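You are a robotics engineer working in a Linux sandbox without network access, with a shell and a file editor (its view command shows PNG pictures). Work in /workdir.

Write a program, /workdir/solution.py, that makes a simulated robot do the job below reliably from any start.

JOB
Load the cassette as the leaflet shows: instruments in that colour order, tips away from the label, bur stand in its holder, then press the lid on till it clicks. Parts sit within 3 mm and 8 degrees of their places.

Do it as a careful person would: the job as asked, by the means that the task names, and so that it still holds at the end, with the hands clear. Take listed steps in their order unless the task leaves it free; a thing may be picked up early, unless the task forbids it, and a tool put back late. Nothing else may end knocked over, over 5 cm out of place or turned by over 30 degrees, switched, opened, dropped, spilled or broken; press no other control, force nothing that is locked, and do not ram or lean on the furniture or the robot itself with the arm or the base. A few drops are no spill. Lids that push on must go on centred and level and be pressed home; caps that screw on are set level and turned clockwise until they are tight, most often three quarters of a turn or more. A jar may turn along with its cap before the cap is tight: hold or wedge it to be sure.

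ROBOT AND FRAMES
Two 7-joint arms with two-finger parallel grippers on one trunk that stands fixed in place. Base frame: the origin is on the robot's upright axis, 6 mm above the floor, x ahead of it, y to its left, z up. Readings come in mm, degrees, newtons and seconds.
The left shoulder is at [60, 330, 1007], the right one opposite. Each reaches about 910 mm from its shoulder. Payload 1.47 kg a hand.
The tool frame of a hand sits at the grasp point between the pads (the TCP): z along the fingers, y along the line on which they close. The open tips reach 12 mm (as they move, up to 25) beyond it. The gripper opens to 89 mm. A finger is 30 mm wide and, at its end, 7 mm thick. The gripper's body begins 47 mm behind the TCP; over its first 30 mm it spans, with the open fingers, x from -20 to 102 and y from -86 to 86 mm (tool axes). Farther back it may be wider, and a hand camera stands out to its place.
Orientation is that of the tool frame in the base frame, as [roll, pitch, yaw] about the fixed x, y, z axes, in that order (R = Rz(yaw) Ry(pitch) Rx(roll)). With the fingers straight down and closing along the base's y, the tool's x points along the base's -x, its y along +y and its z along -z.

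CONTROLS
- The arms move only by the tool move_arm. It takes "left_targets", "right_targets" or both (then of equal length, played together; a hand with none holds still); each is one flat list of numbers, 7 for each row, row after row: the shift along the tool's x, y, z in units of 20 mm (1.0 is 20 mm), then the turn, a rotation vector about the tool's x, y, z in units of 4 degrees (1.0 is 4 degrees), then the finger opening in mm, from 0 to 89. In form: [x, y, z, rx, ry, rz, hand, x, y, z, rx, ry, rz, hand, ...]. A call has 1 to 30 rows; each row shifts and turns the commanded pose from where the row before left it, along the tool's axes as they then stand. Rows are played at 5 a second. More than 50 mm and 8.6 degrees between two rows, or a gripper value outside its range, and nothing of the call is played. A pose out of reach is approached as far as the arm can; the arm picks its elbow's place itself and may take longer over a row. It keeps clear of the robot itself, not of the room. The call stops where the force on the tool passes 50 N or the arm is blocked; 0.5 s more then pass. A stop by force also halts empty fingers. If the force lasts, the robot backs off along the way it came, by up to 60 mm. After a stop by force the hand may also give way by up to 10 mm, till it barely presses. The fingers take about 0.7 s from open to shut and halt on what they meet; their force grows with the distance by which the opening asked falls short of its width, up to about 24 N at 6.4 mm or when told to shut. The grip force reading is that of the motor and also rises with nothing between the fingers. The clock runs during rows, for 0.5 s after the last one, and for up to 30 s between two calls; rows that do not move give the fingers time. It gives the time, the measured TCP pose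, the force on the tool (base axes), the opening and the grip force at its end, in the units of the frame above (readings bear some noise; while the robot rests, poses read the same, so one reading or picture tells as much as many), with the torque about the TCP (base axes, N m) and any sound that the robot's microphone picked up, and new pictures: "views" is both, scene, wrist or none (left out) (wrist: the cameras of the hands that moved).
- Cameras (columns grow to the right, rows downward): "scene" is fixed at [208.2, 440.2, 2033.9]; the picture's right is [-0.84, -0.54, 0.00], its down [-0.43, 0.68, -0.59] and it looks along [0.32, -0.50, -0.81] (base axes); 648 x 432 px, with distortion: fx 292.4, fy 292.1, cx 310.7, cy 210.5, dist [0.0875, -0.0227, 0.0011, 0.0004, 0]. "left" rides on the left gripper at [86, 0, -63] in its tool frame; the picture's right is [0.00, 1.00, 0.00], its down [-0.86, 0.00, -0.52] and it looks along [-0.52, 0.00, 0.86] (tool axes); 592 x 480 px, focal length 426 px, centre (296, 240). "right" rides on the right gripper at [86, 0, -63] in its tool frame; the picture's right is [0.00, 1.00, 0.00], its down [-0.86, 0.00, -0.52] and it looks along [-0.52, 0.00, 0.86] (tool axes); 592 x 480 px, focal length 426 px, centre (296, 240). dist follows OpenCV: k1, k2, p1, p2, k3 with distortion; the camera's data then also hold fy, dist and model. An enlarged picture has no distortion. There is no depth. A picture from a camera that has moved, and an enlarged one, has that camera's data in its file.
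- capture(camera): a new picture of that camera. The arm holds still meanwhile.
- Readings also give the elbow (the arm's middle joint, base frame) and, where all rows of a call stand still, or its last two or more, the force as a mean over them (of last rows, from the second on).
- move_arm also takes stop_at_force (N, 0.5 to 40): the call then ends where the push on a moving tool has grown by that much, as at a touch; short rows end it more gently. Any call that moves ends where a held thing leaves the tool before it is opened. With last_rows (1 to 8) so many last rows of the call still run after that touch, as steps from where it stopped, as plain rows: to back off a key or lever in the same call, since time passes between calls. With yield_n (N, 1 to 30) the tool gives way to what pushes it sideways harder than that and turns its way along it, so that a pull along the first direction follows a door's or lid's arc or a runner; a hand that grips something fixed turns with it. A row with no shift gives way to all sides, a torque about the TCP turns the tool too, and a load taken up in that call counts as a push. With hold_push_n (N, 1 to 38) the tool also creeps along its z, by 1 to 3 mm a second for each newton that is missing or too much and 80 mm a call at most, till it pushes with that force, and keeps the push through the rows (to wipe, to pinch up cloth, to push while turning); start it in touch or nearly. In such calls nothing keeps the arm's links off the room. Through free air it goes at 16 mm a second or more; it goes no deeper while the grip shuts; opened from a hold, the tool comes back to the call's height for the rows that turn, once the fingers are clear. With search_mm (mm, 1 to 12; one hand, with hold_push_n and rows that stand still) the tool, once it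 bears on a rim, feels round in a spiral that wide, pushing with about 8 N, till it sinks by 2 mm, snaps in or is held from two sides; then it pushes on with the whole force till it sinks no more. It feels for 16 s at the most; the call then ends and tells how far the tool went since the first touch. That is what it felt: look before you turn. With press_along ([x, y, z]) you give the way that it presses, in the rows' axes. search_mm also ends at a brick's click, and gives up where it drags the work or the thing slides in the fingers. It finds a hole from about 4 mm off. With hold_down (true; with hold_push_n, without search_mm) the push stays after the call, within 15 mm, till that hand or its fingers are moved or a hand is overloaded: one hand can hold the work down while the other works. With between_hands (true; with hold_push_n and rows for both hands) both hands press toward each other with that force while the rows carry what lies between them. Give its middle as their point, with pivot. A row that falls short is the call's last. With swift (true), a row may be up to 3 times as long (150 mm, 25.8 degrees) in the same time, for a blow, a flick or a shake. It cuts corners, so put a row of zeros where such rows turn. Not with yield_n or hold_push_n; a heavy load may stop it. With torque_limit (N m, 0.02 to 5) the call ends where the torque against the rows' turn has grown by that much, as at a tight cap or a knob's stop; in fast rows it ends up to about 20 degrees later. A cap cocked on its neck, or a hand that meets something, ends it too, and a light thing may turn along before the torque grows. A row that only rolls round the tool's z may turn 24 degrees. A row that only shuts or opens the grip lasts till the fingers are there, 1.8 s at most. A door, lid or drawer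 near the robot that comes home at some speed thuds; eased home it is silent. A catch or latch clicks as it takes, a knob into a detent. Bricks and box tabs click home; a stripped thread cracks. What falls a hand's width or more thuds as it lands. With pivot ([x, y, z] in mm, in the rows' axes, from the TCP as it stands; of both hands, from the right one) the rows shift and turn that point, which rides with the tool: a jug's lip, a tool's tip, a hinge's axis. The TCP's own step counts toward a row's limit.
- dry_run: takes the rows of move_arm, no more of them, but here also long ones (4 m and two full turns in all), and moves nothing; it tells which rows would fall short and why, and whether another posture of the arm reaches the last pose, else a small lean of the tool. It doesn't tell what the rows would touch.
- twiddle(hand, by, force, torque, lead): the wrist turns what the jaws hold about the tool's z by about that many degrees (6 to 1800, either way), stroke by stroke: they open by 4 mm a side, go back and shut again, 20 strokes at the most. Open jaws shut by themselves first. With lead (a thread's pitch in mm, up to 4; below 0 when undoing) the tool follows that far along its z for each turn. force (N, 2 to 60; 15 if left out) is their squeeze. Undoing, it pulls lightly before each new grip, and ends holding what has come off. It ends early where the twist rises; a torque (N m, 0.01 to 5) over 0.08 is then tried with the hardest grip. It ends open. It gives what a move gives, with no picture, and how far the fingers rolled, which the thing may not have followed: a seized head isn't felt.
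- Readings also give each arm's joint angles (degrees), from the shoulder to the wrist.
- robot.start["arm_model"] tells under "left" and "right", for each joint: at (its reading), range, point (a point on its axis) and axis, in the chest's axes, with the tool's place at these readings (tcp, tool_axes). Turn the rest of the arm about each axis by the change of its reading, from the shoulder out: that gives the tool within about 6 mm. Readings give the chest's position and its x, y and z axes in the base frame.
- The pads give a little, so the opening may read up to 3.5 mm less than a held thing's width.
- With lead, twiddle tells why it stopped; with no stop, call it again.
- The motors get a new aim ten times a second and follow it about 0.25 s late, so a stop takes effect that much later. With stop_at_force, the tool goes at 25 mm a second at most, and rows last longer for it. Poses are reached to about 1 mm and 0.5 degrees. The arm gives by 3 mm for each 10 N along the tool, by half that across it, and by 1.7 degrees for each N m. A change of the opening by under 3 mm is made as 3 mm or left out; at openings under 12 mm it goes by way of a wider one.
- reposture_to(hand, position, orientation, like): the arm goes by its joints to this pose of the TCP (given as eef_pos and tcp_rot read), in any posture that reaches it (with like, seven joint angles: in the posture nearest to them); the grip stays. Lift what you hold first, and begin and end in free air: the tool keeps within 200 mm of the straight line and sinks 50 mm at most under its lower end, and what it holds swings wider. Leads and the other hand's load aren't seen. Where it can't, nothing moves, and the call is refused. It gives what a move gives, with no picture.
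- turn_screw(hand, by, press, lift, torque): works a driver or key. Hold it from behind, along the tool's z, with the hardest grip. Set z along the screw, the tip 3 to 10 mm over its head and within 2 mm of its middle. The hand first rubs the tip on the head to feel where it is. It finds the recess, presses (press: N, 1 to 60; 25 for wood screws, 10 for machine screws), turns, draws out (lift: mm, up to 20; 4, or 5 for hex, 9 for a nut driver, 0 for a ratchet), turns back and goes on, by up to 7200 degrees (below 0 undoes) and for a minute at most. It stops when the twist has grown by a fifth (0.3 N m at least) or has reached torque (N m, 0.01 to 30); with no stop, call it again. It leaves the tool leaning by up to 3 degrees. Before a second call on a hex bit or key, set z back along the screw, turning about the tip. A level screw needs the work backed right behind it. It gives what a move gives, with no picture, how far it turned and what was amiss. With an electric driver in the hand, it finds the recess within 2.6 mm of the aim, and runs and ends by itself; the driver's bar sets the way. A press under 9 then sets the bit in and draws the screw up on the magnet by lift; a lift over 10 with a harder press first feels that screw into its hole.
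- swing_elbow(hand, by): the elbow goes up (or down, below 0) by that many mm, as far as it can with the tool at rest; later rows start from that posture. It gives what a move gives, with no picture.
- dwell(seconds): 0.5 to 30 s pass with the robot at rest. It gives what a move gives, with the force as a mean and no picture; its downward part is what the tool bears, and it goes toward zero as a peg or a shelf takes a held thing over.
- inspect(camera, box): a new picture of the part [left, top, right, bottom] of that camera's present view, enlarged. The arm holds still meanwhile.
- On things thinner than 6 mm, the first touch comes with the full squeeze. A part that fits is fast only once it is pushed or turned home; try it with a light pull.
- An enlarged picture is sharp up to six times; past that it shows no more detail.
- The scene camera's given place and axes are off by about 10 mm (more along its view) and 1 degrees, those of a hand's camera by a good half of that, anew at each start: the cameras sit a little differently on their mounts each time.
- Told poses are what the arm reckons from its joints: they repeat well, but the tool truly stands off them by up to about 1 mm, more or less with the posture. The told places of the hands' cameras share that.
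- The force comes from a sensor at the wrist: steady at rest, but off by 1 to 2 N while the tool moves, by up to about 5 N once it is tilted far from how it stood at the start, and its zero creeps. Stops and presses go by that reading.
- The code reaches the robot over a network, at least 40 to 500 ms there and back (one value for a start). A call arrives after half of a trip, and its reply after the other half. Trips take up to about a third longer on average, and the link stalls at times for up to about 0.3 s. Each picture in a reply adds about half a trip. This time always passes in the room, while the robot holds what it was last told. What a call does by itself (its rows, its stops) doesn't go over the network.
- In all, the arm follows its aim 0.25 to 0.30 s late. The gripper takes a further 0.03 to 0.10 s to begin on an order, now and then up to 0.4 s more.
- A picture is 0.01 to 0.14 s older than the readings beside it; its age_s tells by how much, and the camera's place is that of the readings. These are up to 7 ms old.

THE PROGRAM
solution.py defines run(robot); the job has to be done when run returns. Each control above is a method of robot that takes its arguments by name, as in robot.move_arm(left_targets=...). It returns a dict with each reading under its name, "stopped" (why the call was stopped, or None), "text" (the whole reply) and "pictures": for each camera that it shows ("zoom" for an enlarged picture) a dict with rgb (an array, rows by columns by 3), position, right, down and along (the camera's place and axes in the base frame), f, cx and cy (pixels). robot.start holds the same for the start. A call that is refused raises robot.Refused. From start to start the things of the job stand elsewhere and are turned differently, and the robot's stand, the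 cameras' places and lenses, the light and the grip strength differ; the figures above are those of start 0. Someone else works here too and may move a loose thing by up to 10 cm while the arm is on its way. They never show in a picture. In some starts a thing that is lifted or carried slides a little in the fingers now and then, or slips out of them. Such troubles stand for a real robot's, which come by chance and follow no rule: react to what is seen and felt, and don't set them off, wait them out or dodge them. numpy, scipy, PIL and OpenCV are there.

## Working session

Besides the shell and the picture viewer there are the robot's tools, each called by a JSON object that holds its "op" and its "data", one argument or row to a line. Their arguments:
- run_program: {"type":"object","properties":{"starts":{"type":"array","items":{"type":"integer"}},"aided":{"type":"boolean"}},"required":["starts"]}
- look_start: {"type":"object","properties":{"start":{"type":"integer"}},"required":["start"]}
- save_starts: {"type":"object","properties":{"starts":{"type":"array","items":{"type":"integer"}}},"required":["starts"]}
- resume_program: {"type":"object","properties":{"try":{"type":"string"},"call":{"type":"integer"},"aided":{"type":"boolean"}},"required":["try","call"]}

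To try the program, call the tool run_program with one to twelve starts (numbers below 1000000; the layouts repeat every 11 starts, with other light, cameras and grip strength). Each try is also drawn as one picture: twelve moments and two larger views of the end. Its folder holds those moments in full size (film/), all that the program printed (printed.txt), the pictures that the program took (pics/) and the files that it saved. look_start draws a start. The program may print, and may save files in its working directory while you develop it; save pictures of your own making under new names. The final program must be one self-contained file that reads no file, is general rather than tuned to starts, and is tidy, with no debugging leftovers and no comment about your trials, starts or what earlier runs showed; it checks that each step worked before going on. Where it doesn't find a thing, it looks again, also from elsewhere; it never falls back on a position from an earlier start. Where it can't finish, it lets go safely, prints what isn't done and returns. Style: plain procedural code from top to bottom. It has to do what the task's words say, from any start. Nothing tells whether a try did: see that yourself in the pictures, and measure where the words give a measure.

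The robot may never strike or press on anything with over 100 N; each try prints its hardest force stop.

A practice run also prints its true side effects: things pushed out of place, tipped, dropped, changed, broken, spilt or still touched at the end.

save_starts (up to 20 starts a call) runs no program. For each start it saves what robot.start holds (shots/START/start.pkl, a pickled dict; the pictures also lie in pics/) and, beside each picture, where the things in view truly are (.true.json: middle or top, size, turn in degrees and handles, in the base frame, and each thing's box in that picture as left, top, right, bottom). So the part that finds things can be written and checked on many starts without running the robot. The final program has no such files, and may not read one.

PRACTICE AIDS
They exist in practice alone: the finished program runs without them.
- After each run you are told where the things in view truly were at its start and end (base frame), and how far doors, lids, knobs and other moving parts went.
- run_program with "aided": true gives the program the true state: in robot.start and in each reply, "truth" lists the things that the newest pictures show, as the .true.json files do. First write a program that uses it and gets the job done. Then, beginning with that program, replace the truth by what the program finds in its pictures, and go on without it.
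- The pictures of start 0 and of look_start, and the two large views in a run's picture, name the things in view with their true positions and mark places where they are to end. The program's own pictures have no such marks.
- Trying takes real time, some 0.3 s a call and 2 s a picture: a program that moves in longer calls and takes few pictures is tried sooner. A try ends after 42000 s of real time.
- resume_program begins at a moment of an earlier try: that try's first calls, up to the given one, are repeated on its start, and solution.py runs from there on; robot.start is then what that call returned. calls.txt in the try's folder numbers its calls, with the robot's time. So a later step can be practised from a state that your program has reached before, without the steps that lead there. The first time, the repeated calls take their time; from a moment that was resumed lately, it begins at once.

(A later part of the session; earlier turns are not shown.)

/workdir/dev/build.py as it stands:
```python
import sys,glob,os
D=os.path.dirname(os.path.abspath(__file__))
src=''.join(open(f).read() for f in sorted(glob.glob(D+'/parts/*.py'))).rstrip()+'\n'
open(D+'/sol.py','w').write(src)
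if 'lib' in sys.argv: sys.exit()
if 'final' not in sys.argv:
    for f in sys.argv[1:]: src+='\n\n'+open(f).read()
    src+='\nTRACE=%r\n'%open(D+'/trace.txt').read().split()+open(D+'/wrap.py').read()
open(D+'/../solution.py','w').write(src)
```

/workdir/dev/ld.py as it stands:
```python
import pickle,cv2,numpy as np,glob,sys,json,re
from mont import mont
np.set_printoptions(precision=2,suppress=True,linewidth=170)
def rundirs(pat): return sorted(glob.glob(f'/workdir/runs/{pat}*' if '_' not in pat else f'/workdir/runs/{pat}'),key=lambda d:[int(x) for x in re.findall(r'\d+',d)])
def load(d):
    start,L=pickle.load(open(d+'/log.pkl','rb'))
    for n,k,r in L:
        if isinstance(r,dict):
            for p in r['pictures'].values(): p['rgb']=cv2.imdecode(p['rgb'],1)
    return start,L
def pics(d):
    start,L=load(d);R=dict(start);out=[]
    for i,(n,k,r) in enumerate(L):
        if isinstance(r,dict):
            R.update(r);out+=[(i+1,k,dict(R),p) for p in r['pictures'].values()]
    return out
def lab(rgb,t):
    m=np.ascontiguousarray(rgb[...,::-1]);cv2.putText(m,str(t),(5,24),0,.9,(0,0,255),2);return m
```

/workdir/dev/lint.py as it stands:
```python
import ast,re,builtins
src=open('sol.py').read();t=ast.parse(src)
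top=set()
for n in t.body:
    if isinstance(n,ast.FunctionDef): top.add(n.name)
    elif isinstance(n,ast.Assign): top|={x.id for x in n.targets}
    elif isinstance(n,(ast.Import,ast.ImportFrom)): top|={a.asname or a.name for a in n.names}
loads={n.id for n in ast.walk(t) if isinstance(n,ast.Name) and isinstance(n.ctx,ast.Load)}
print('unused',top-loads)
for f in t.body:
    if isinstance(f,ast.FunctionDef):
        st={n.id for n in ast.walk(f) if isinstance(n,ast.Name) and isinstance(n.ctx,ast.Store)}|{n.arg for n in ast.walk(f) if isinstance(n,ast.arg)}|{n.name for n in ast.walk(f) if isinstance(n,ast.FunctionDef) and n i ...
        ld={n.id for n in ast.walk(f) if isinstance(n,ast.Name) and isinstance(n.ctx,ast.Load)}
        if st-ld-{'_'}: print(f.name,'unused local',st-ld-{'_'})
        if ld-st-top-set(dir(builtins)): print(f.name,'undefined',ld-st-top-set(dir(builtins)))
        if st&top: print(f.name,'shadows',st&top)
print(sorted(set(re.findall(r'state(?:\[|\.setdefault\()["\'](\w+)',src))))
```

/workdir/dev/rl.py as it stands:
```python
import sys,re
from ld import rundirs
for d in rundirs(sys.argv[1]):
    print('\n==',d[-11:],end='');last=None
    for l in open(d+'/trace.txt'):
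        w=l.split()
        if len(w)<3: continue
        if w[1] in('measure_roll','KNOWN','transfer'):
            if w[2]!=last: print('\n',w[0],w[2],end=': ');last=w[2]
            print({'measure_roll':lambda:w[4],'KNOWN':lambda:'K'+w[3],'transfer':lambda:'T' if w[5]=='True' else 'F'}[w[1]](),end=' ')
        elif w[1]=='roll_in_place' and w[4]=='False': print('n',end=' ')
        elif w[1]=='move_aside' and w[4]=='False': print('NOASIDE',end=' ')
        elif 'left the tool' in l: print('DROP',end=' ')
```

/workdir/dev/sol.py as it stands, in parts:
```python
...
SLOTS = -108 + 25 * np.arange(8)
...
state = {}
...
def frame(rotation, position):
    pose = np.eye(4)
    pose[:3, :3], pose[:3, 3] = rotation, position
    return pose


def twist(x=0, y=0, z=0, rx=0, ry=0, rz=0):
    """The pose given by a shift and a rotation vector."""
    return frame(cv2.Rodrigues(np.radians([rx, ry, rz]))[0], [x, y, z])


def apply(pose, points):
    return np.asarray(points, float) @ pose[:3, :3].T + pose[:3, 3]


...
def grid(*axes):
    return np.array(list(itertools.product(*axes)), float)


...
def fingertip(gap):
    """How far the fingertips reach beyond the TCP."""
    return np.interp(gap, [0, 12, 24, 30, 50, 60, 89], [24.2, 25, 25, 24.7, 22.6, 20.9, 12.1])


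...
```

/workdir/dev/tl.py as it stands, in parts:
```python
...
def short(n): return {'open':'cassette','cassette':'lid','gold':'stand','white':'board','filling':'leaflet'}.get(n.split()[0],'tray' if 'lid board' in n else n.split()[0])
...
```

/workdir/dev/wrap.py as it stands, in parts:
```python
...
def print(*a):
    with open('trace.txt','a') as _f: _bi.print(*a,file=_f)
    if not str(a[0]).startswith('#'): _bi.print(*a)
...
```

{"op": "run_program", "data": {
  "starts": [2001,2003,2005,2008],
  "aided": true
}}

```text
start 2001: the program ran to its end; ended at 1592 s after 779 calls; force stops 0; side effects: none; picture: runs/043_start2001/film.png
truly, at the start (base frame, mm): open instrument cassette middle [684.0, -69.0, 764.0], turned 166.0 degrees; blue mouth mirror middle [681.0, -344.0, 767.0], turned 173.0 degrees; yellow dental probe middle [589.0, -333.0, 767.0], turned -7.0 degrees; green gum probe middle [743.0, -351.0, 767.0], turned 173.0 degrees; orange spoon excavator middle [527.0, -324.0, 767.0], turned 173.0 degrees; red filling plugger middle [619.0, -338.0, 767.0], turned -7.0 degrees; purple ball burnisher middle [712.0, -349.0, 767.0], turned -7.0 degrees; pink hand scaler middle [558.0, -329.0, 767.0], turned 173.0 degrees; black cement spatula middle [650.0, -340.0, 767.0], turned 173.0 degrees; gold bur stand middle [856.0, -336.0, 760.0], turned 162.0 degrees; cassette lid middle [717.0, 177.0, 766.0], turned -3.0 degrees; white instrument board middle [659.0, -341.0, 758.0], turned -97.0 degrees; blue lid board middle [717.0, 177.0, 752.0], turned -93.0 degrees
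truly, at the end (base frame, mm): open instrument cassette middle [686.0, -70.0, 764.0], turned 167.0 degrees; blue mouth mirror middle [792.0, -95.0, 766.0], turned 166.0 degrees; yellow dental probe middle [767.0, -89.0, 766.0], turned 167.0 degrees; green gum probe middle [743.0, -82.0, 766.0], turned 167.0 degrees; orange spoon excavator middle [719.0, -76.0, 766.0], turned 167.0 degrees; red filling plugger middle [695.0, -69.0, 766.0], turned 166.0 degrees; purple ball burnisher middle [671.0, -64.0, 766.0], turned 166.0 degrees; pink hand scaler middle [646.0, -60.0, 766.0], turned 167.0 degrees; black cement spatula middle [622.0, -54.0, 766.0], turned 166.0 degrees; gold bur stand middle [585.0, -46.0, 767.0], turned 167.0 degrees; cassette lid middle [686.0, -70.0, 786.0], turned -13.0 degrees; white instrument board middle [659.0, -341.0, 758.0], turned -97.0 degrees; teal t-shirt middle [879.0, 635.0, 750.0], its own corners (two of the hem, then the upper outer ends) [[610.0, 466.0, 749.0], [629.0, 831.0, 750.0], [1020.0, 902.0, 750.0], [991.0, 354.0, 750.0]], the middle of its top edge [1102.0, 623.0, 749.0], 100% lying open
Missed or lost hold of the orange instrument; looking for it again.
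Missed or lost hold of the orange instrument; looking for it again.
Missed or lost hold of the orange instrument; looking for it again.
Missed or lost hold of the orange instrument; looking for it again.
Missed or lost hold of the orange instrument; looking for it again.
Missed or lost hold of the pink instrument; looking for it again.
Missed or lost hold of the bur stand; looking for it again.
The cassette is loaded and its lid has clicked home.
END t 1592.2 calls 779 cpu 280

start 2003: the program ran to its end; ended at 2167 s after 895 calls; force stops 0; side effects: none; picture: runs/043_start2003/film.png
truly, at the start (base frame, mm): open instrument cassette middle [704.0, 165.0, 763.0], turned 176.0 degrees; blue mouth mirror middle [726.0, -119.0, 766.0], turned 179.0 degrees; yellow dental probe middle [633.0, -117.0, 766.0], turned -1.0 degrees; green gum probe middle [788.0, -120.0, 766.0], turned 179.0 degrees; orange spoon excavator middle [571.0, -115.0, 766.0], turned 179.0 degrees; red filling plugger middle [664.0, -119.0, 766.0], turned -1.0 degrees; purple ball burnisher middle [757.0, -121.0, 766.0], turned -1.0 degrees; pink hand scaler middle [602.0, -116.0, 766.0], turned 179.0 degrees; black cement spatula middle [695.0, -118.0, 766.0], turned 179.0 degrees; gold bur stand middle [826.0, -54.0, 763.0], turned -171.0 degrees; cassette lid middle [649.0, 430.0, 765.0], turned -5.0 degrees; blue lid board middle [649.0, 430.0, 751.0], turned -95.0 degrees; white instrument board middle [704.0, -118.0, 757.0], turned -91.0 degrees
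truly, at the end (base frame, mm): open instrument cassette middle [705.0, 165.0, 763.0], turned 176.0 degrees; blue mouth mirror middle [812.0, 158.0, 765.0], turned 176.0 degrees; yellow dental probe middle [788.0, 159.0, 765.0], turned 176.0 degrees; green gum probe middle [762.0, 161.0, 765.0], turned 176.0 degrees; orange spoon excavator middle [738.0, 164.0, 765.0], turned 176.0 degrees; red filling plugger middle [713.0, 167.0, 765.0], turned 176.0 degrees; purple ball burnisher middle [688.0, 168.0, 765.0], turned 176.0 degrees; pink hand scaler middle [663.0, 168.0, 765.0], turned 176.0 degrees; black cement spatula middle [637.0, 171.0, 765.0], turned 176.0 degrees; gold bur stand middle [600.0, 172.0, 766.0], turned 176.0 degrees; cassette lid middle [705.0, 165.0, 785.0], turned -4.0 degrees; blue lid board middle [649.0, 430.0, 751.0], turned -95.0 degrees; teal t-shirt middle [721.0, 834.0, 749.0], its own corners (two of the hem, then the upper outer ends) [[493.0, 613.0, 748.0], [436.0, 973.0, 749.0], [804.0, 1125.0, 749.0], [889.0, 583.0, 749.0]], the middle of its top edge [942.0, 869.0, 748.0], 100% lying open
Missed or lost hold of the orange instrument; looking for it again.
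Missed or lost hold of the pink instrument; looking for it again.
Missed or lost hold of the bur stand; looking for it again.
The cassette is loaded and its lid has clicked home.
END t 2166.3 calls 895 cpu 227

start 2005: the program ran to its end; ended at 1512 s after 709 calls; force stops 0; side effects: none; picture: runs/043_start2005/film.png
truly, at the start (base frame, mm): open instrument cassette middle [696.0, -94.0, 765.0], turned -111.0 degrees; blue mouth mirror middle [697.0, -398.0, 767.0], turned 174.0 degrees; yellow dental probe middle [605.0, -388.0, 767.0], turned -6.0 degrees; green gum probe middle [759.0, -405.0, 767.0], turned 174.0 degrees; orange spoon excavator middle [543.0, -381.0, 768.0], turned 174.0 degrees; red filling plugger middle [636.0, -393.0, 768.0], turned -6.0 degrees; purple ball burnisher middle [728.0, -403.0, 768.0], turned -6.0 degrees; pink hand scaler middle [574.0, -385.0, 768.0], turned 174.0 degrees; black cement spatula middle [667.0, -395.0, 768.0], turned 174.0 degrees; gold bur stand middle [803.0, -409.0, 764.0], turned -6.0 degrees; cassette lid middle [736.0, 234.0, 767.0], turned -6.0 degrees; blue lid board middle [736.0, 234.0, 753.0], turned -96.0 degrees
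truly, at the end (base frame, mm): open instrument cassette middle [696.0, -94.0, 765.0], turned -111.0 degrees; blue mouth mirror middle [734.0, 7.0, 766.0], turned -111.0 degrees; yellow dental probe middle [726.0, -17.0, 766.0], turned -111.0 degrees; green gum probe middle [716.0, -39.0, 766.0], turned -111.0 degrees; orange spoon excavator middle [706.0, -63.0, 767.0], turned -111.0 degrees; red filling plugger middle [696.0, -85.0, 767.0], turned -111.0 degrees; purple ball burnisher middle [687.0, -109.0, 767.0], turned -111.0 degrees; pink hand scaler middle [681.0, -133.0, 767.0], turned -111.0 degrees; black cement spatula middle [671.0, -156.0, 767.0], turned -110.0 degrees; gold bur stand middle [659.0, -191.0, 767.0], turned 69.0 degrees; cassette lid middle [696.0, -94.0, 787.0], turned -111.0 degrees; white instrument board middle [676.0, -396.0, 758.0], turned -96.0 degrees; teal t-shirt middle [846.0, 615.0, 750.0], its own corners (two of the hem, then the upper outer ends) [[586.0, 433.0, 750.0], [587.0, 798.0, 751.0], [973.0, 889.0, 751.0], [972.0, 340.0, 751.0]], the middle of its top edge [1070.0, 614.0, 750.0], 100% lying open
Missed or lost hold of the orange instrument; looking for it again.
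Missed or lost hold of the pink instrument; looking for it again.
Missed or lost hold of the bur stand; looking for it again.
The cassette is loaded and its lid has clicked home.
END t 1511.4 calls 709 cpu 220

start 2008: the program ran to its end; ended at 1661 s after 756 calls; force stops 0; side effects: none; picture: runs/043_start2008/film.png
truly, at the start (base frame, mm): open instrument cassette middle [682.0, 16.0, 763.0], turned 172.0 degrees; blue mouth mirror middle [730.0, -242.0, 765.0], turned 176.0 degrees; yellow dental probe middle [637.0, -235.0, 765.0], turned -4.0 degrees; green gum probe middle [792.0, -246.0, 765.0], turned 176.0 degrees; orange spoon excavator middle [575.0, -230.0, 766.0], turned 176.0 degrees; red filling plugger middle [668.0, -239.0, 766.0], turned -4.0 degrees; purple ball burnisher middle [761.0, -245.0, 766.0], turned -4.0 degrees; pink hand scaler middle [606.0, -233.0, 766.0], turned 176.0 degrees; black cement spatula middle [699.0, -239.0, 766.0], turned 176.0 degrees; gold bur stand middle [919.0, -246.0, 758.0], turned 75.0 degrees; cassette lid middle [707.0, 343.0, 765.0], turned -6.0 degrees; white instrument board middle [708.0, -240.0, 756.0], turned -94.0 degrees
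truly, at the end (base frame, mm): open instrument cassette middle [682.0, 16.0, 763.0], turned 172.0 degrees; blue mouth mirror middle [789.0, 2.0, 764.0], turned 172.0 degrees; yellow dental probe middle [764.0, 5.0, 764.0], turned 173.0 degrees; green gum probe middle [739.0, 8.0, 764.0], turned 173.0 degrees; orange spoon excavator middle [714.0, 13.0, 765.0], turned 173.0 degrees; red filling plugger middle [690.0, 17.0, 765.0], turned 173.0 degrees; purple ball burnisher middle [665.0, 20.0, 765.0], turned 173.0 degrees; pink hand scaler middle [641.0, 21.0, 765.0], turned 172.0 degrees; black cement spatula middle [616.0, 25.0, 765.0], turned 173.0 degrees; gold bur stand middle [579.0, 30.0, 765.0], turned 172.0 degrees; cassette lid middle [682.0, 16.0, 785.0], turned -8.0 degrees; blue lid board middle [707.0, 343.0, 751.0], turned -96.0 degrees; teal t-shirt middle [839.0, 732.0, 748.0], its own corners (two of the hem, then the upper outer ends) [[586.0, 540.0, 748.0], [573.0, 905.0, 749.0], [956.0, 1011.0, 749.0], [976.0, 463.0, 749.0]], the middle of its top edge [1063.0, 741.0, 747.0], 100% lying open; white instrument board middle [708.0, -240.0, 756.0], turned -94.0 degrees
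Missed or lost hold of the orange instrument; looking for it again.
Missed or lost hold of the orange instrument; looking for it again.
Missed or lost hold of the orange instrument; looking for it again.
Missed or lost hold of the pink instrument; looking for it again.
Missed or lost hold of the pink instrument; looking for it again.
Missed or lost hold of the bur stand; looking for it again.
Missed or lost hold of the bur stand; looking for it again.
The cassette is loaded and its lid has clicked home.
END t 1660.6 calls 756 cpu 255
```

```bash
cd /workdir/dev; python3 rl.py 043; echo; python3 ev.py 043
```

```text
== 3_start2001
 #60 blue: T 0 
 #89 yellow: T 0 
 #118 green: T 3 
 #143 orange: F F F F F T -177 n T T 48 n T T 0 
 #379 red: T 3 
 #408 purple: T -3 
 #433 pink: F T -6 
 #487 black: T 0 
 #515 blue: 0 
 #528 yellow: 3 
 #542 green: 6 
 #556 orange: 3 
 #570 red: 0 
 #583 purple: -3 
 #597 stand: F T 
 #655 blue: 0 
 #668 yellow: 3 
 #682 green: 3 
 #696 orange: 0 
 #710 red: 3 
 #723 purple: -3 
 #738 pink: -3 
 #753 black: 0 
 #768 lid: T 
== 3_start2003
 #65 blue: T 27 n T T 0 
 #151 yellow: T T 0 
 #212 green: T 0 
 #238 orange: F T 45 n T T 0 
 #339 red: T T 0 
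 #389 purple: T T -3 
 #435 pink: F T 93 n T T 0 
 #545 black: T 0 
 #575 blue: 0 
 #589 yellow: 0 
 #603 green: 0 
 #617 orange: 0 
 #631 red: 0 
 #645 purple: -3 
 #660 stand: F T T T 
 #772 blue: 0 
 #786 yellow: 0 
 #800 green: 0 
 #814 orange: -3 
 #828 red: 0 
 #842 purple: -3 
 #856 pink: -3 
 #870 black: 0 
 #884 lid: T 
== 3_start2005
 #64 blue: T 0 
 #93 yellow: T -3 
 #122 green: T -3 
 #148 orange: F T 96 n T T -3 
 #251 red: T T 0 
 #295 purple: T -3 
 #321 pink: F T -48 n T T 6 
 #419 black: T 0 
 #451 blue: 0 
 #465 yellow: 0 
 #479 green: -3 
 #493 orange: 3 
 #507 red: 0 
 #521 purple: -3 
 #535 stand: F T 
 #584 blue: 0 
 #598 yellow: 0 
 #612 green: 0 
 #626 orange: 0 
 #640 red: 0 
 #654 purple: -3 
 #668 pink: 3 
 #682 black: 0 
 #697 lid: T 
== 3_start2008
 #60 blue: T 0 
 #89 yellow: T 6 
 #118 green: T 3 
 #144 orange: F F F T -177 n T T 3 
 #289 red: T 0 
 #317 purple: T T 3 DROP 
 #361 pink: F F T -180 n T T -3 
 #489 black: T 0 
 #519 blue: 0 
 #534 yellow: 3 
 #547 green: 6 
 #562 orange: -3 
 #577 red: 3 
 #592 purple: 3 
 #608 stand: F DROP F T T T 
 #745 lid: T 
043_start2001 blu(-0.9,-0.1,0;-1,0) yel(-0.2,0.3,0;0,0) gre(-0.2,-1.0,0;0,0) ora(-0.5,-0.3,0;0,0) red(-0.5,-1.1,0;-1,0) pur(-1.0,-0.4,0;-1,0) pin(-0.8,0.0,0;0,0) bla(-1.0,-0.3,0;-1,0) sta(-0.2,-0.0,0;0,0) lid(0.0,-0.0,0;0,0) #775snap | END t 1592.2 calls 779 cpu 280
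043_start2003 blu(0.8,-0.8,0;0,0) yel(-0.2,0.4,0;0,0) gre(0.9,0.3,0;0,0) ora(0.0,0.1,0;0,0) red(0.2,-0.6,0;0,0) pur(0.2,0.2,0;0,0) pin(0.1,0.6,0;0,0) bla(1.3,-0.5,0;0,0) sta(1.2,0.7,0;0,0) lid(0.0,0.0,0;0,0) #891snap | END t 2166.3 calls 895 cpu 227
043_start2005 blu(0.1,-0.8,-1;0,0) yel(0.4,0.9,-1;0,0) gre(-0.5,-0.6,-1;0,0) ora(0.5,-0.3,0;0,0) red(-0.4,-1.2,0;0,0) pur(0.2,-1.0,0;0,0) pin(-0.2,0.5,0;0,0) bla(-0.2,-0.6,0;1,0) sta(-0.2,0.3,-0;0,0) lid(0.0,0.0,0;0,0) #705snap | END t 1511.4 calls 709 cpu 220
043_start2008 blu(0.1,0.1,-1;-1,0) yel(0.3,0.8,-1;0,0) gre(0.4,1.1,-1;0,0) ora(0.9,0.3,0;0,0) red(0.2,-0.0,0;0,0) pur(0.4,0.2,0;0,0) pin(-0.7,0.8,0;-1,0) bla(-0.4,0.1,0;0,0) sta(-0.1,-0.6,-0;-1,0) lid(0.0,-0.0,0;-1,0) #361DROP #648DROP #752snap | END t 1660.6 calls 756 cpu 255
```

```bash
cd /workdir/runs; awk '{n=substr($1,2)+0} n>=140 && n<=250' 043_start2001/trace.txt | grep -v -e misplacement -e track_cassette | cut -c1-190 | head -70
```

```text
#140  pick_up orange right -> <5.1 0.1 19.1 179.8 15.0 90.0>  [0.0s]
#141 CHAOS
#142  deliver orange right -> False  [0.0s]
#143 transfer orange right -> False  [0.0s]
#145 sight orange -> (0.80, <714.3 -87.3 767.2 0.0 -0.0 166.4>)  [0.5s]
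#147 review_cassette  -> None  [0.1s]
#147 plan orange -> (right, {pose:<5.5 0.4 20.7 -174.0 15.0 90.0>, width:12, gap:17.50, exact:True, cost:2.58}, <716.7 -76.4 766.5 0.0 0.0 166.6>)  [0.1s]
#151 examine orange right -> True <713.7 -86.6 766.4 0.0 0.0 166.7> [0.8s]
#151 plan orange -> (right, {pose:<5.5 0.4 20.7 -174.0 15.0 90.0>, width:12, gap:17.50, exact:True, cost:2.58}, <716.2 -76.1 766.4 0.0 0.0 166.7>)  [0.1s]
#154 t=293 move_arm STOP stopped in row 4 (right hand): the force on the tool changed HEARD None
#156  pick_up orange right -> None  [0.0s]
#156 transfer orange right -> False  [0.0s]
#158 sight orange -> (0.78, <714.3 -87.4 767.1 0.0 -0.0 166.4>)  [0.5s]
#160 review_cassette  -> None  [0.1s]
#160 plan orange -> (right, {pose:<3.7 0.4 21.1 174.0 -10.0 -90.0>, width:12, gap:17.50, exact:True, cost:1.62}, <716.8 -76.3 766.5 0.0 0.0 166.6>)  [0.2s]
#165 examine orange right -> True <713.8 -86.9 766.5 0.0 0.0 166.7> [0.7s]
#165 plan orange -> (right, {pose:<5.5 0.4 20.7 174.0 -15.0 -90.0>, width:12, gap:17.50, exact:True, cost:1.78}, <716.3 -76.5 766.5 0.0 0.0 166.7>)  [0.1s]
#168 t=317 move_arm STOP stopped in row 3 (right hand): the force on the tool changed HEARD None
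#170  pick_up orange right -> None  [0.0s]
#170 transfer orange right -> False  [0.0s]
#172 sight orange -> (0.79, <714.3 -87.2 767.2 0.0 -0.0 166.4>)  [0.5s]
#174 review_cassette  -> None  [0.1s]
#174 plan orange -> (left, {pose:<7.3 0.4 20.1 174.0 -20.0 -90.0>, width:12, gap:17.50, exact:True, cost:2.00}, <716.6 -76.5 766.4 0.0 0.0 166.6>)  [0.1s]
#179 examine orange left -> True <714.1 -87.9 767.0 0.0 0.0 166.9> [0.8s]
#179 plan orange -> (left, {pose:<7.3 0.4 20.1 174.0 -20.0 -90.0>, width:12, gap:17.50, exact:True, cost:2.00}, <716.7 -76.9 767.0 0.0 0.0 166.9>)  [0.3s]
#182 t=346 move_arm STOP stopped in row 2 (left hand): the force on the tool changed  HEARD None
#184  pick_up orange left -> None  [0.0s]
#184 transfer orange left -> False  [0.0s]
#187 sight orange -> (0.79, <714.3 -87.6 767.7 0.0 -0.0 166.4>)  [0.5s]
#189 review_cassette  -> None  [0.1s]
#189 plan orange -> (left, {pose:<6.6 0.4 18.3 -174.0 20.0 90.0>, width:12, gap:17.50, exact:True, cost:1.36}, <716.5 -76.4 766.4 0.0 0.0 166.6>)  [0.2s]
#194 examine orange left -> True <713.8 -87.0 766.9 0.0 0.0 166.8> [0.8s]
#194 plan orange -> (left, {pose:<6.6 0.4 18.3 -174.0 20.0 90.0>, width:12, gap:17.50, exact:True, cost:1.36}, <716.1 -76.9 766.9 0.0 0.0 166.8>)  [0.2s]
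#197 t=377 move_arm STOP stopped in row 4 (left hand): the force on the tool changed  HEARD None
#199  pick_up orange left -> None  [0.0s]
#199 transfer orange left -> False  [0.0s]
#202 sight orange -> (0.78, <714.0 -87.9 767.6 0.0 -0.0 166.3>)  [0.5s]
#204 review_cassette  -> None  [0.1s]
#204 plan orange -> (right, {pose:<3.7 0.4 21.1 174.0 -10.0 -90.0>, width:12, gap:17.50, exact:True, cost:1.62}, <716.3 -77.1 766.4 0.0 0.0 166.5>)  [0.9s]
#209 examine orange right -> True <713.6 -87.5 766.4 0.0 0.0 166.6> [0.8s]
#209 plan orange -> (left, {pose:<5.2 -68.0 19.3 180.0 -15.0 -90.0>, width:12, gap:17.50, exact:True, cost:6.25}, <716.0 -77.1 766.4 0.0 0.0 166.6>)  [0.9s]
#214 examine orange left -> True <714.0 -87.9 766.9 0.0 0.0 166.8> [0.8s]
#214 plan orange -> (left, {pose:<5.2 -68.0 19.3 180.0 -15.0 -90.0>, width:12, gap:17.50, exact:True, cost:6.25}, <716.4 -77.7 766.9 0.0 0.0 166.8>)  [0.9s]
#219  pick_up orange left -> <5.1 -68.2 18.9 180.0 -15.0 -90.0>  [0.0s]
#223 t=432 move_arm STOP stopped in row 13 (left hand): the force on the tool changed HEARD None
#223   lower orange left -> True  [0.0s]
#223  deliver orange left -> True  [0.1s]
#225 transfer orange left -> True  [0.1s]
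#229 examine orange left -> True <716.7 -77.6 767.0 0.0 0.0 166.8> [0.8s]
#239 measure_roll orange -> -177  [2.6s]
#239 roll_in_place orange -> False  [0.0s]
#245   pick_up orange left -> <5.0 -0.1 18.7 179.8 -15.0 -90.0>  [0.0s]
#249 t=483 move_arm STOP stopped in row 10 (left hand): the force on the tool changed HEARD None
#249    lower orange left -> True  [0.0s]
#249   deliver orange left -> True  [0.1s]
```

```bash
cd /workdir/dev; cat > t60.py <<'EOF'
from tl import *
d='/workdir/runs/043_start2001'
start,L=pickle.load(open(d+'/log.pkl','rb'));S=pickle.load(open(d+'/state.pkl','rb'))
C=twist(716.3,-76.5,766.5,rz=166.7)@inv(twist(SLOTS[3],z=13.8))
for i,h in((153,'right'),(154,'right'),(167,'right'),(168,'right'),(182,'left'),(197,'left')):
    r=L[i-1][2];T=frame(Rotation.from_euler('xyz',r[h+'_tcp_rot'],degrees=True).as_matrix(),r[h+'_eef_pos']);g=r[h+'_finger_gap']
    P=apply(inv(C)@T,grid([-15,15],[-g/2-7,-g/2,g/2,g/2+7],[fingertip(g)]))
    print(i,g,(inv(C)[:3,:3]@r[h+'_ft_force']).round(1),r[h+'_moment'],P.round(0).astype(int).tolist())
ims=[]
for i in range(148,170):
    r=L[i][2]
    if L[i][0]=='capture':
        print(i+1,[(short(t['name']),t['centre']) for t in r['truth'] if short(t['name']) in('orange','cassette','green')])
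        if i+1 in(151,165): ims.append(cv2.imdecode(list(r['pictures'].values())[0]['rgb'],1)[...,::-1])
cv2.imwrite('/tmp/v.png',np.hstack(ims))
EOF
python3 t60.py
```

```text
153 17.7 [-0.1  0.5 -0.3] [0.07, -0.01, 0.03] [[-15, 25, 19], [-22, 25, 21], [-39, 24, 25], [-46, 24, 27], [-14, -5, 22], [-21, -5, 24], [-38, -5, 28], [-45, -5, 30]]
154 17.7 [-0.   0.1  0.1] [0.05, 0.03, 0.01] [[-16, 25, 17], [-23, 25, 19], [-40, 25, 24], [-47, 25, 25], [-15, -5, 20], [-22, -5, 22], [-39, -5, 27], [-46, -5, 28]]
167 17.7 [-0.2  0.4 -0.3] [0.06, 0.01, 0.03] [[-45, -4, 30], [-39, -4, 28], [-22, -4, 24], [-15, -4, 22], [-46, 25, 27], [-40, 25, 25], [-22, 25, 20], [-16, 25, 19]]
168 17.7 [-0.2  0.4  0. ] [0.07, 0.0, 0.02] [[-46, -5, 28], [-39, -5, 26], [-22, -5, 22], [-15, -5, 20], [-47, 24, 25], [-40, 24, 23], [-23, 24, 19], [-16, 24, 17]]
182 17.7 [ 0.5 -0.2  0.6] [-0.01, 0.06, 0.01] [[-44, -4, 32], [-38, -4, 29], [-21, -4, 23], [-14, -4, 21], [-45, 25, 29], [-39, 25, 26], [-22, 25, 20], [-15, 25, 18]]
197 18.0 [-0.  -0.7  0. ] [0.05, 0.04, 0.02] [[-17, 23, 11], [-24, 23, 13], [-41, 23, 20], [-47, 23, 22], [-16, -6, 14], [-23, -6, 16], [-40, -6, 23], [-46, -6, 25]]
149 [('cassette', [684.0, -69.0, 764.0]), ('green', [740.0, -81.0, 766.0]), ('orange', [714.0, -85.0, 766.0])]
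151 [('cassette', [684.0, -69.0, 764.0]), ('green', [740.0, -81.0, 766.0]), ('orange', [714.0, -85.0, 766.0])]
158 [('cassette', [684.0, -69.0, 764.0]), ('green', [740.0, -81.0, 766.0]), ('orange', [714.0, -85.0, 766.0])]
160 [('cassette', [684.0, -69.0, 764.0]), ('green', [740.0, -81.0, 766.0]), ('orange', [714.0, -85.0, 766.0])]
163 [('cassette', [684.0, -69.0, 764.0]), ('green', [740.0, -81.0, 766.0]), ('orange', [714.0, -85.0, 766.0])]
165 [('cassette', [684.0, -69.0, 764.0]), ('green', [740.0, -81.0, 766.0]), ('orange', [714.0, -85.0, 766.0])]
```

View /tmp/v.png

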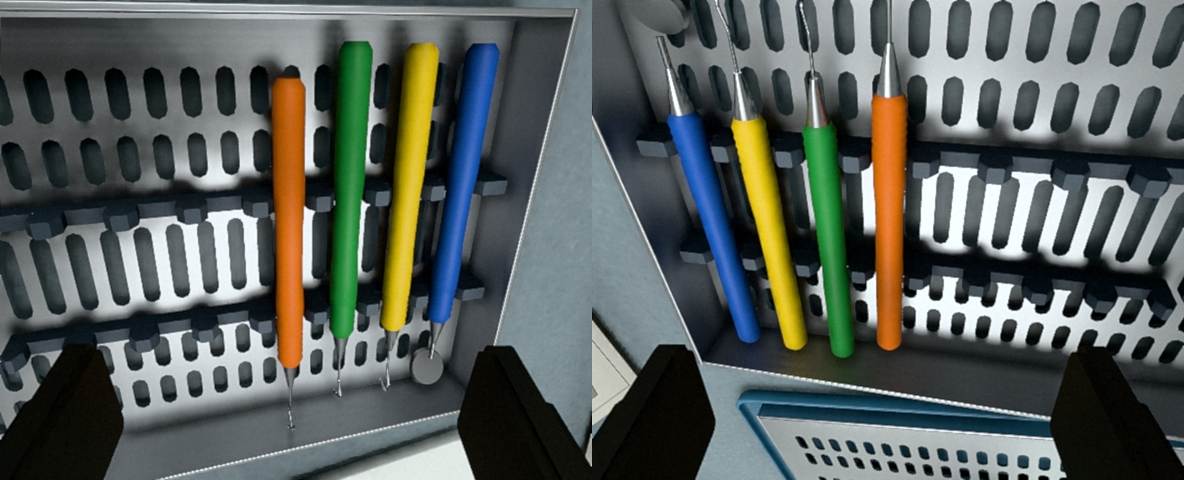

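```bash
cd /workdir/dev; python3 build.py final; python3 lint.py; awk 'length>100' /workdir/solution.py; cp -r parts parts_v3; cp /workdir/solution.py solution_v3.py; diff solution_v2.py solution_v3.py; grep -n -E "open\(|pickle|truth|CHAOS" /workdir/solution.py
```

```text
unused {'run'}
['aim', 'board', 'checked', 'clicked', 'decoys', 'failed', 'gap', 'grasps', 'lid_place', 'mount', 'notches', 'order', 'reading', 'rested', 'robot', 'stand_upright', 'to_do', 'where']
39c39
<          "orange": [(56, 0, 0.6), (68.1, 0, 0.6), (74.9, 2.9, 0.6), (80.3, -2.5, 0.6)],
---
>          "orange": [(56, 0, 0.65), (69, 0, 0.65), (75, 3, 0.65), (81, -3, 0.65)],
691a692,693
>     if name == "orange":  # the spoon
>         pieces.append(ball * [1.9, 0.7, 1.9] + [0, 81, -3])
1545a1548
>     print(f"Missed or lost hold of {title(name)}; looking for it again.")
1548c1551,1552
<     if over_cassette(middle_of(name), 60):
---
>     if name != "lid" and over_cassette(middle_of(name), 60):
>         state["checked"].clear()
1664,1666c1668,1671
<     for tolerance in (2.5, 1.8, 2.1, 2.5, 2.9):
<         astray = [name for name in names if misplacement(name) > tolerance]
<         if not astray:
---
>     for tolerance in (2.5, 1.8, 2.1, 2.5, 2.9, 2.9):
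>         doubtful = [name for name in names
>                     if name not in state["checked"] or misplacement(name) > tolerance]
>         if not doubtful:
1668c1673
<         for name in astray:
---
>         for name in doubtful:
1672a1678
>             state["checked"].add(name)
1741,1742c1747,1748
<                  decoys=[], stand_upright=True, clicked=False, gap={hand: OPEN for hand in SIDE},
<                  mount={hand: np.eye(4) for hand in SIDE},
---
>                  decoys=[], checked=set(), stand_upright=True, clicked=False,
>                  gap={hand: OPEN for hand in SIDE}, mount={hand: np.eye(4) for hand in SIDE},
```

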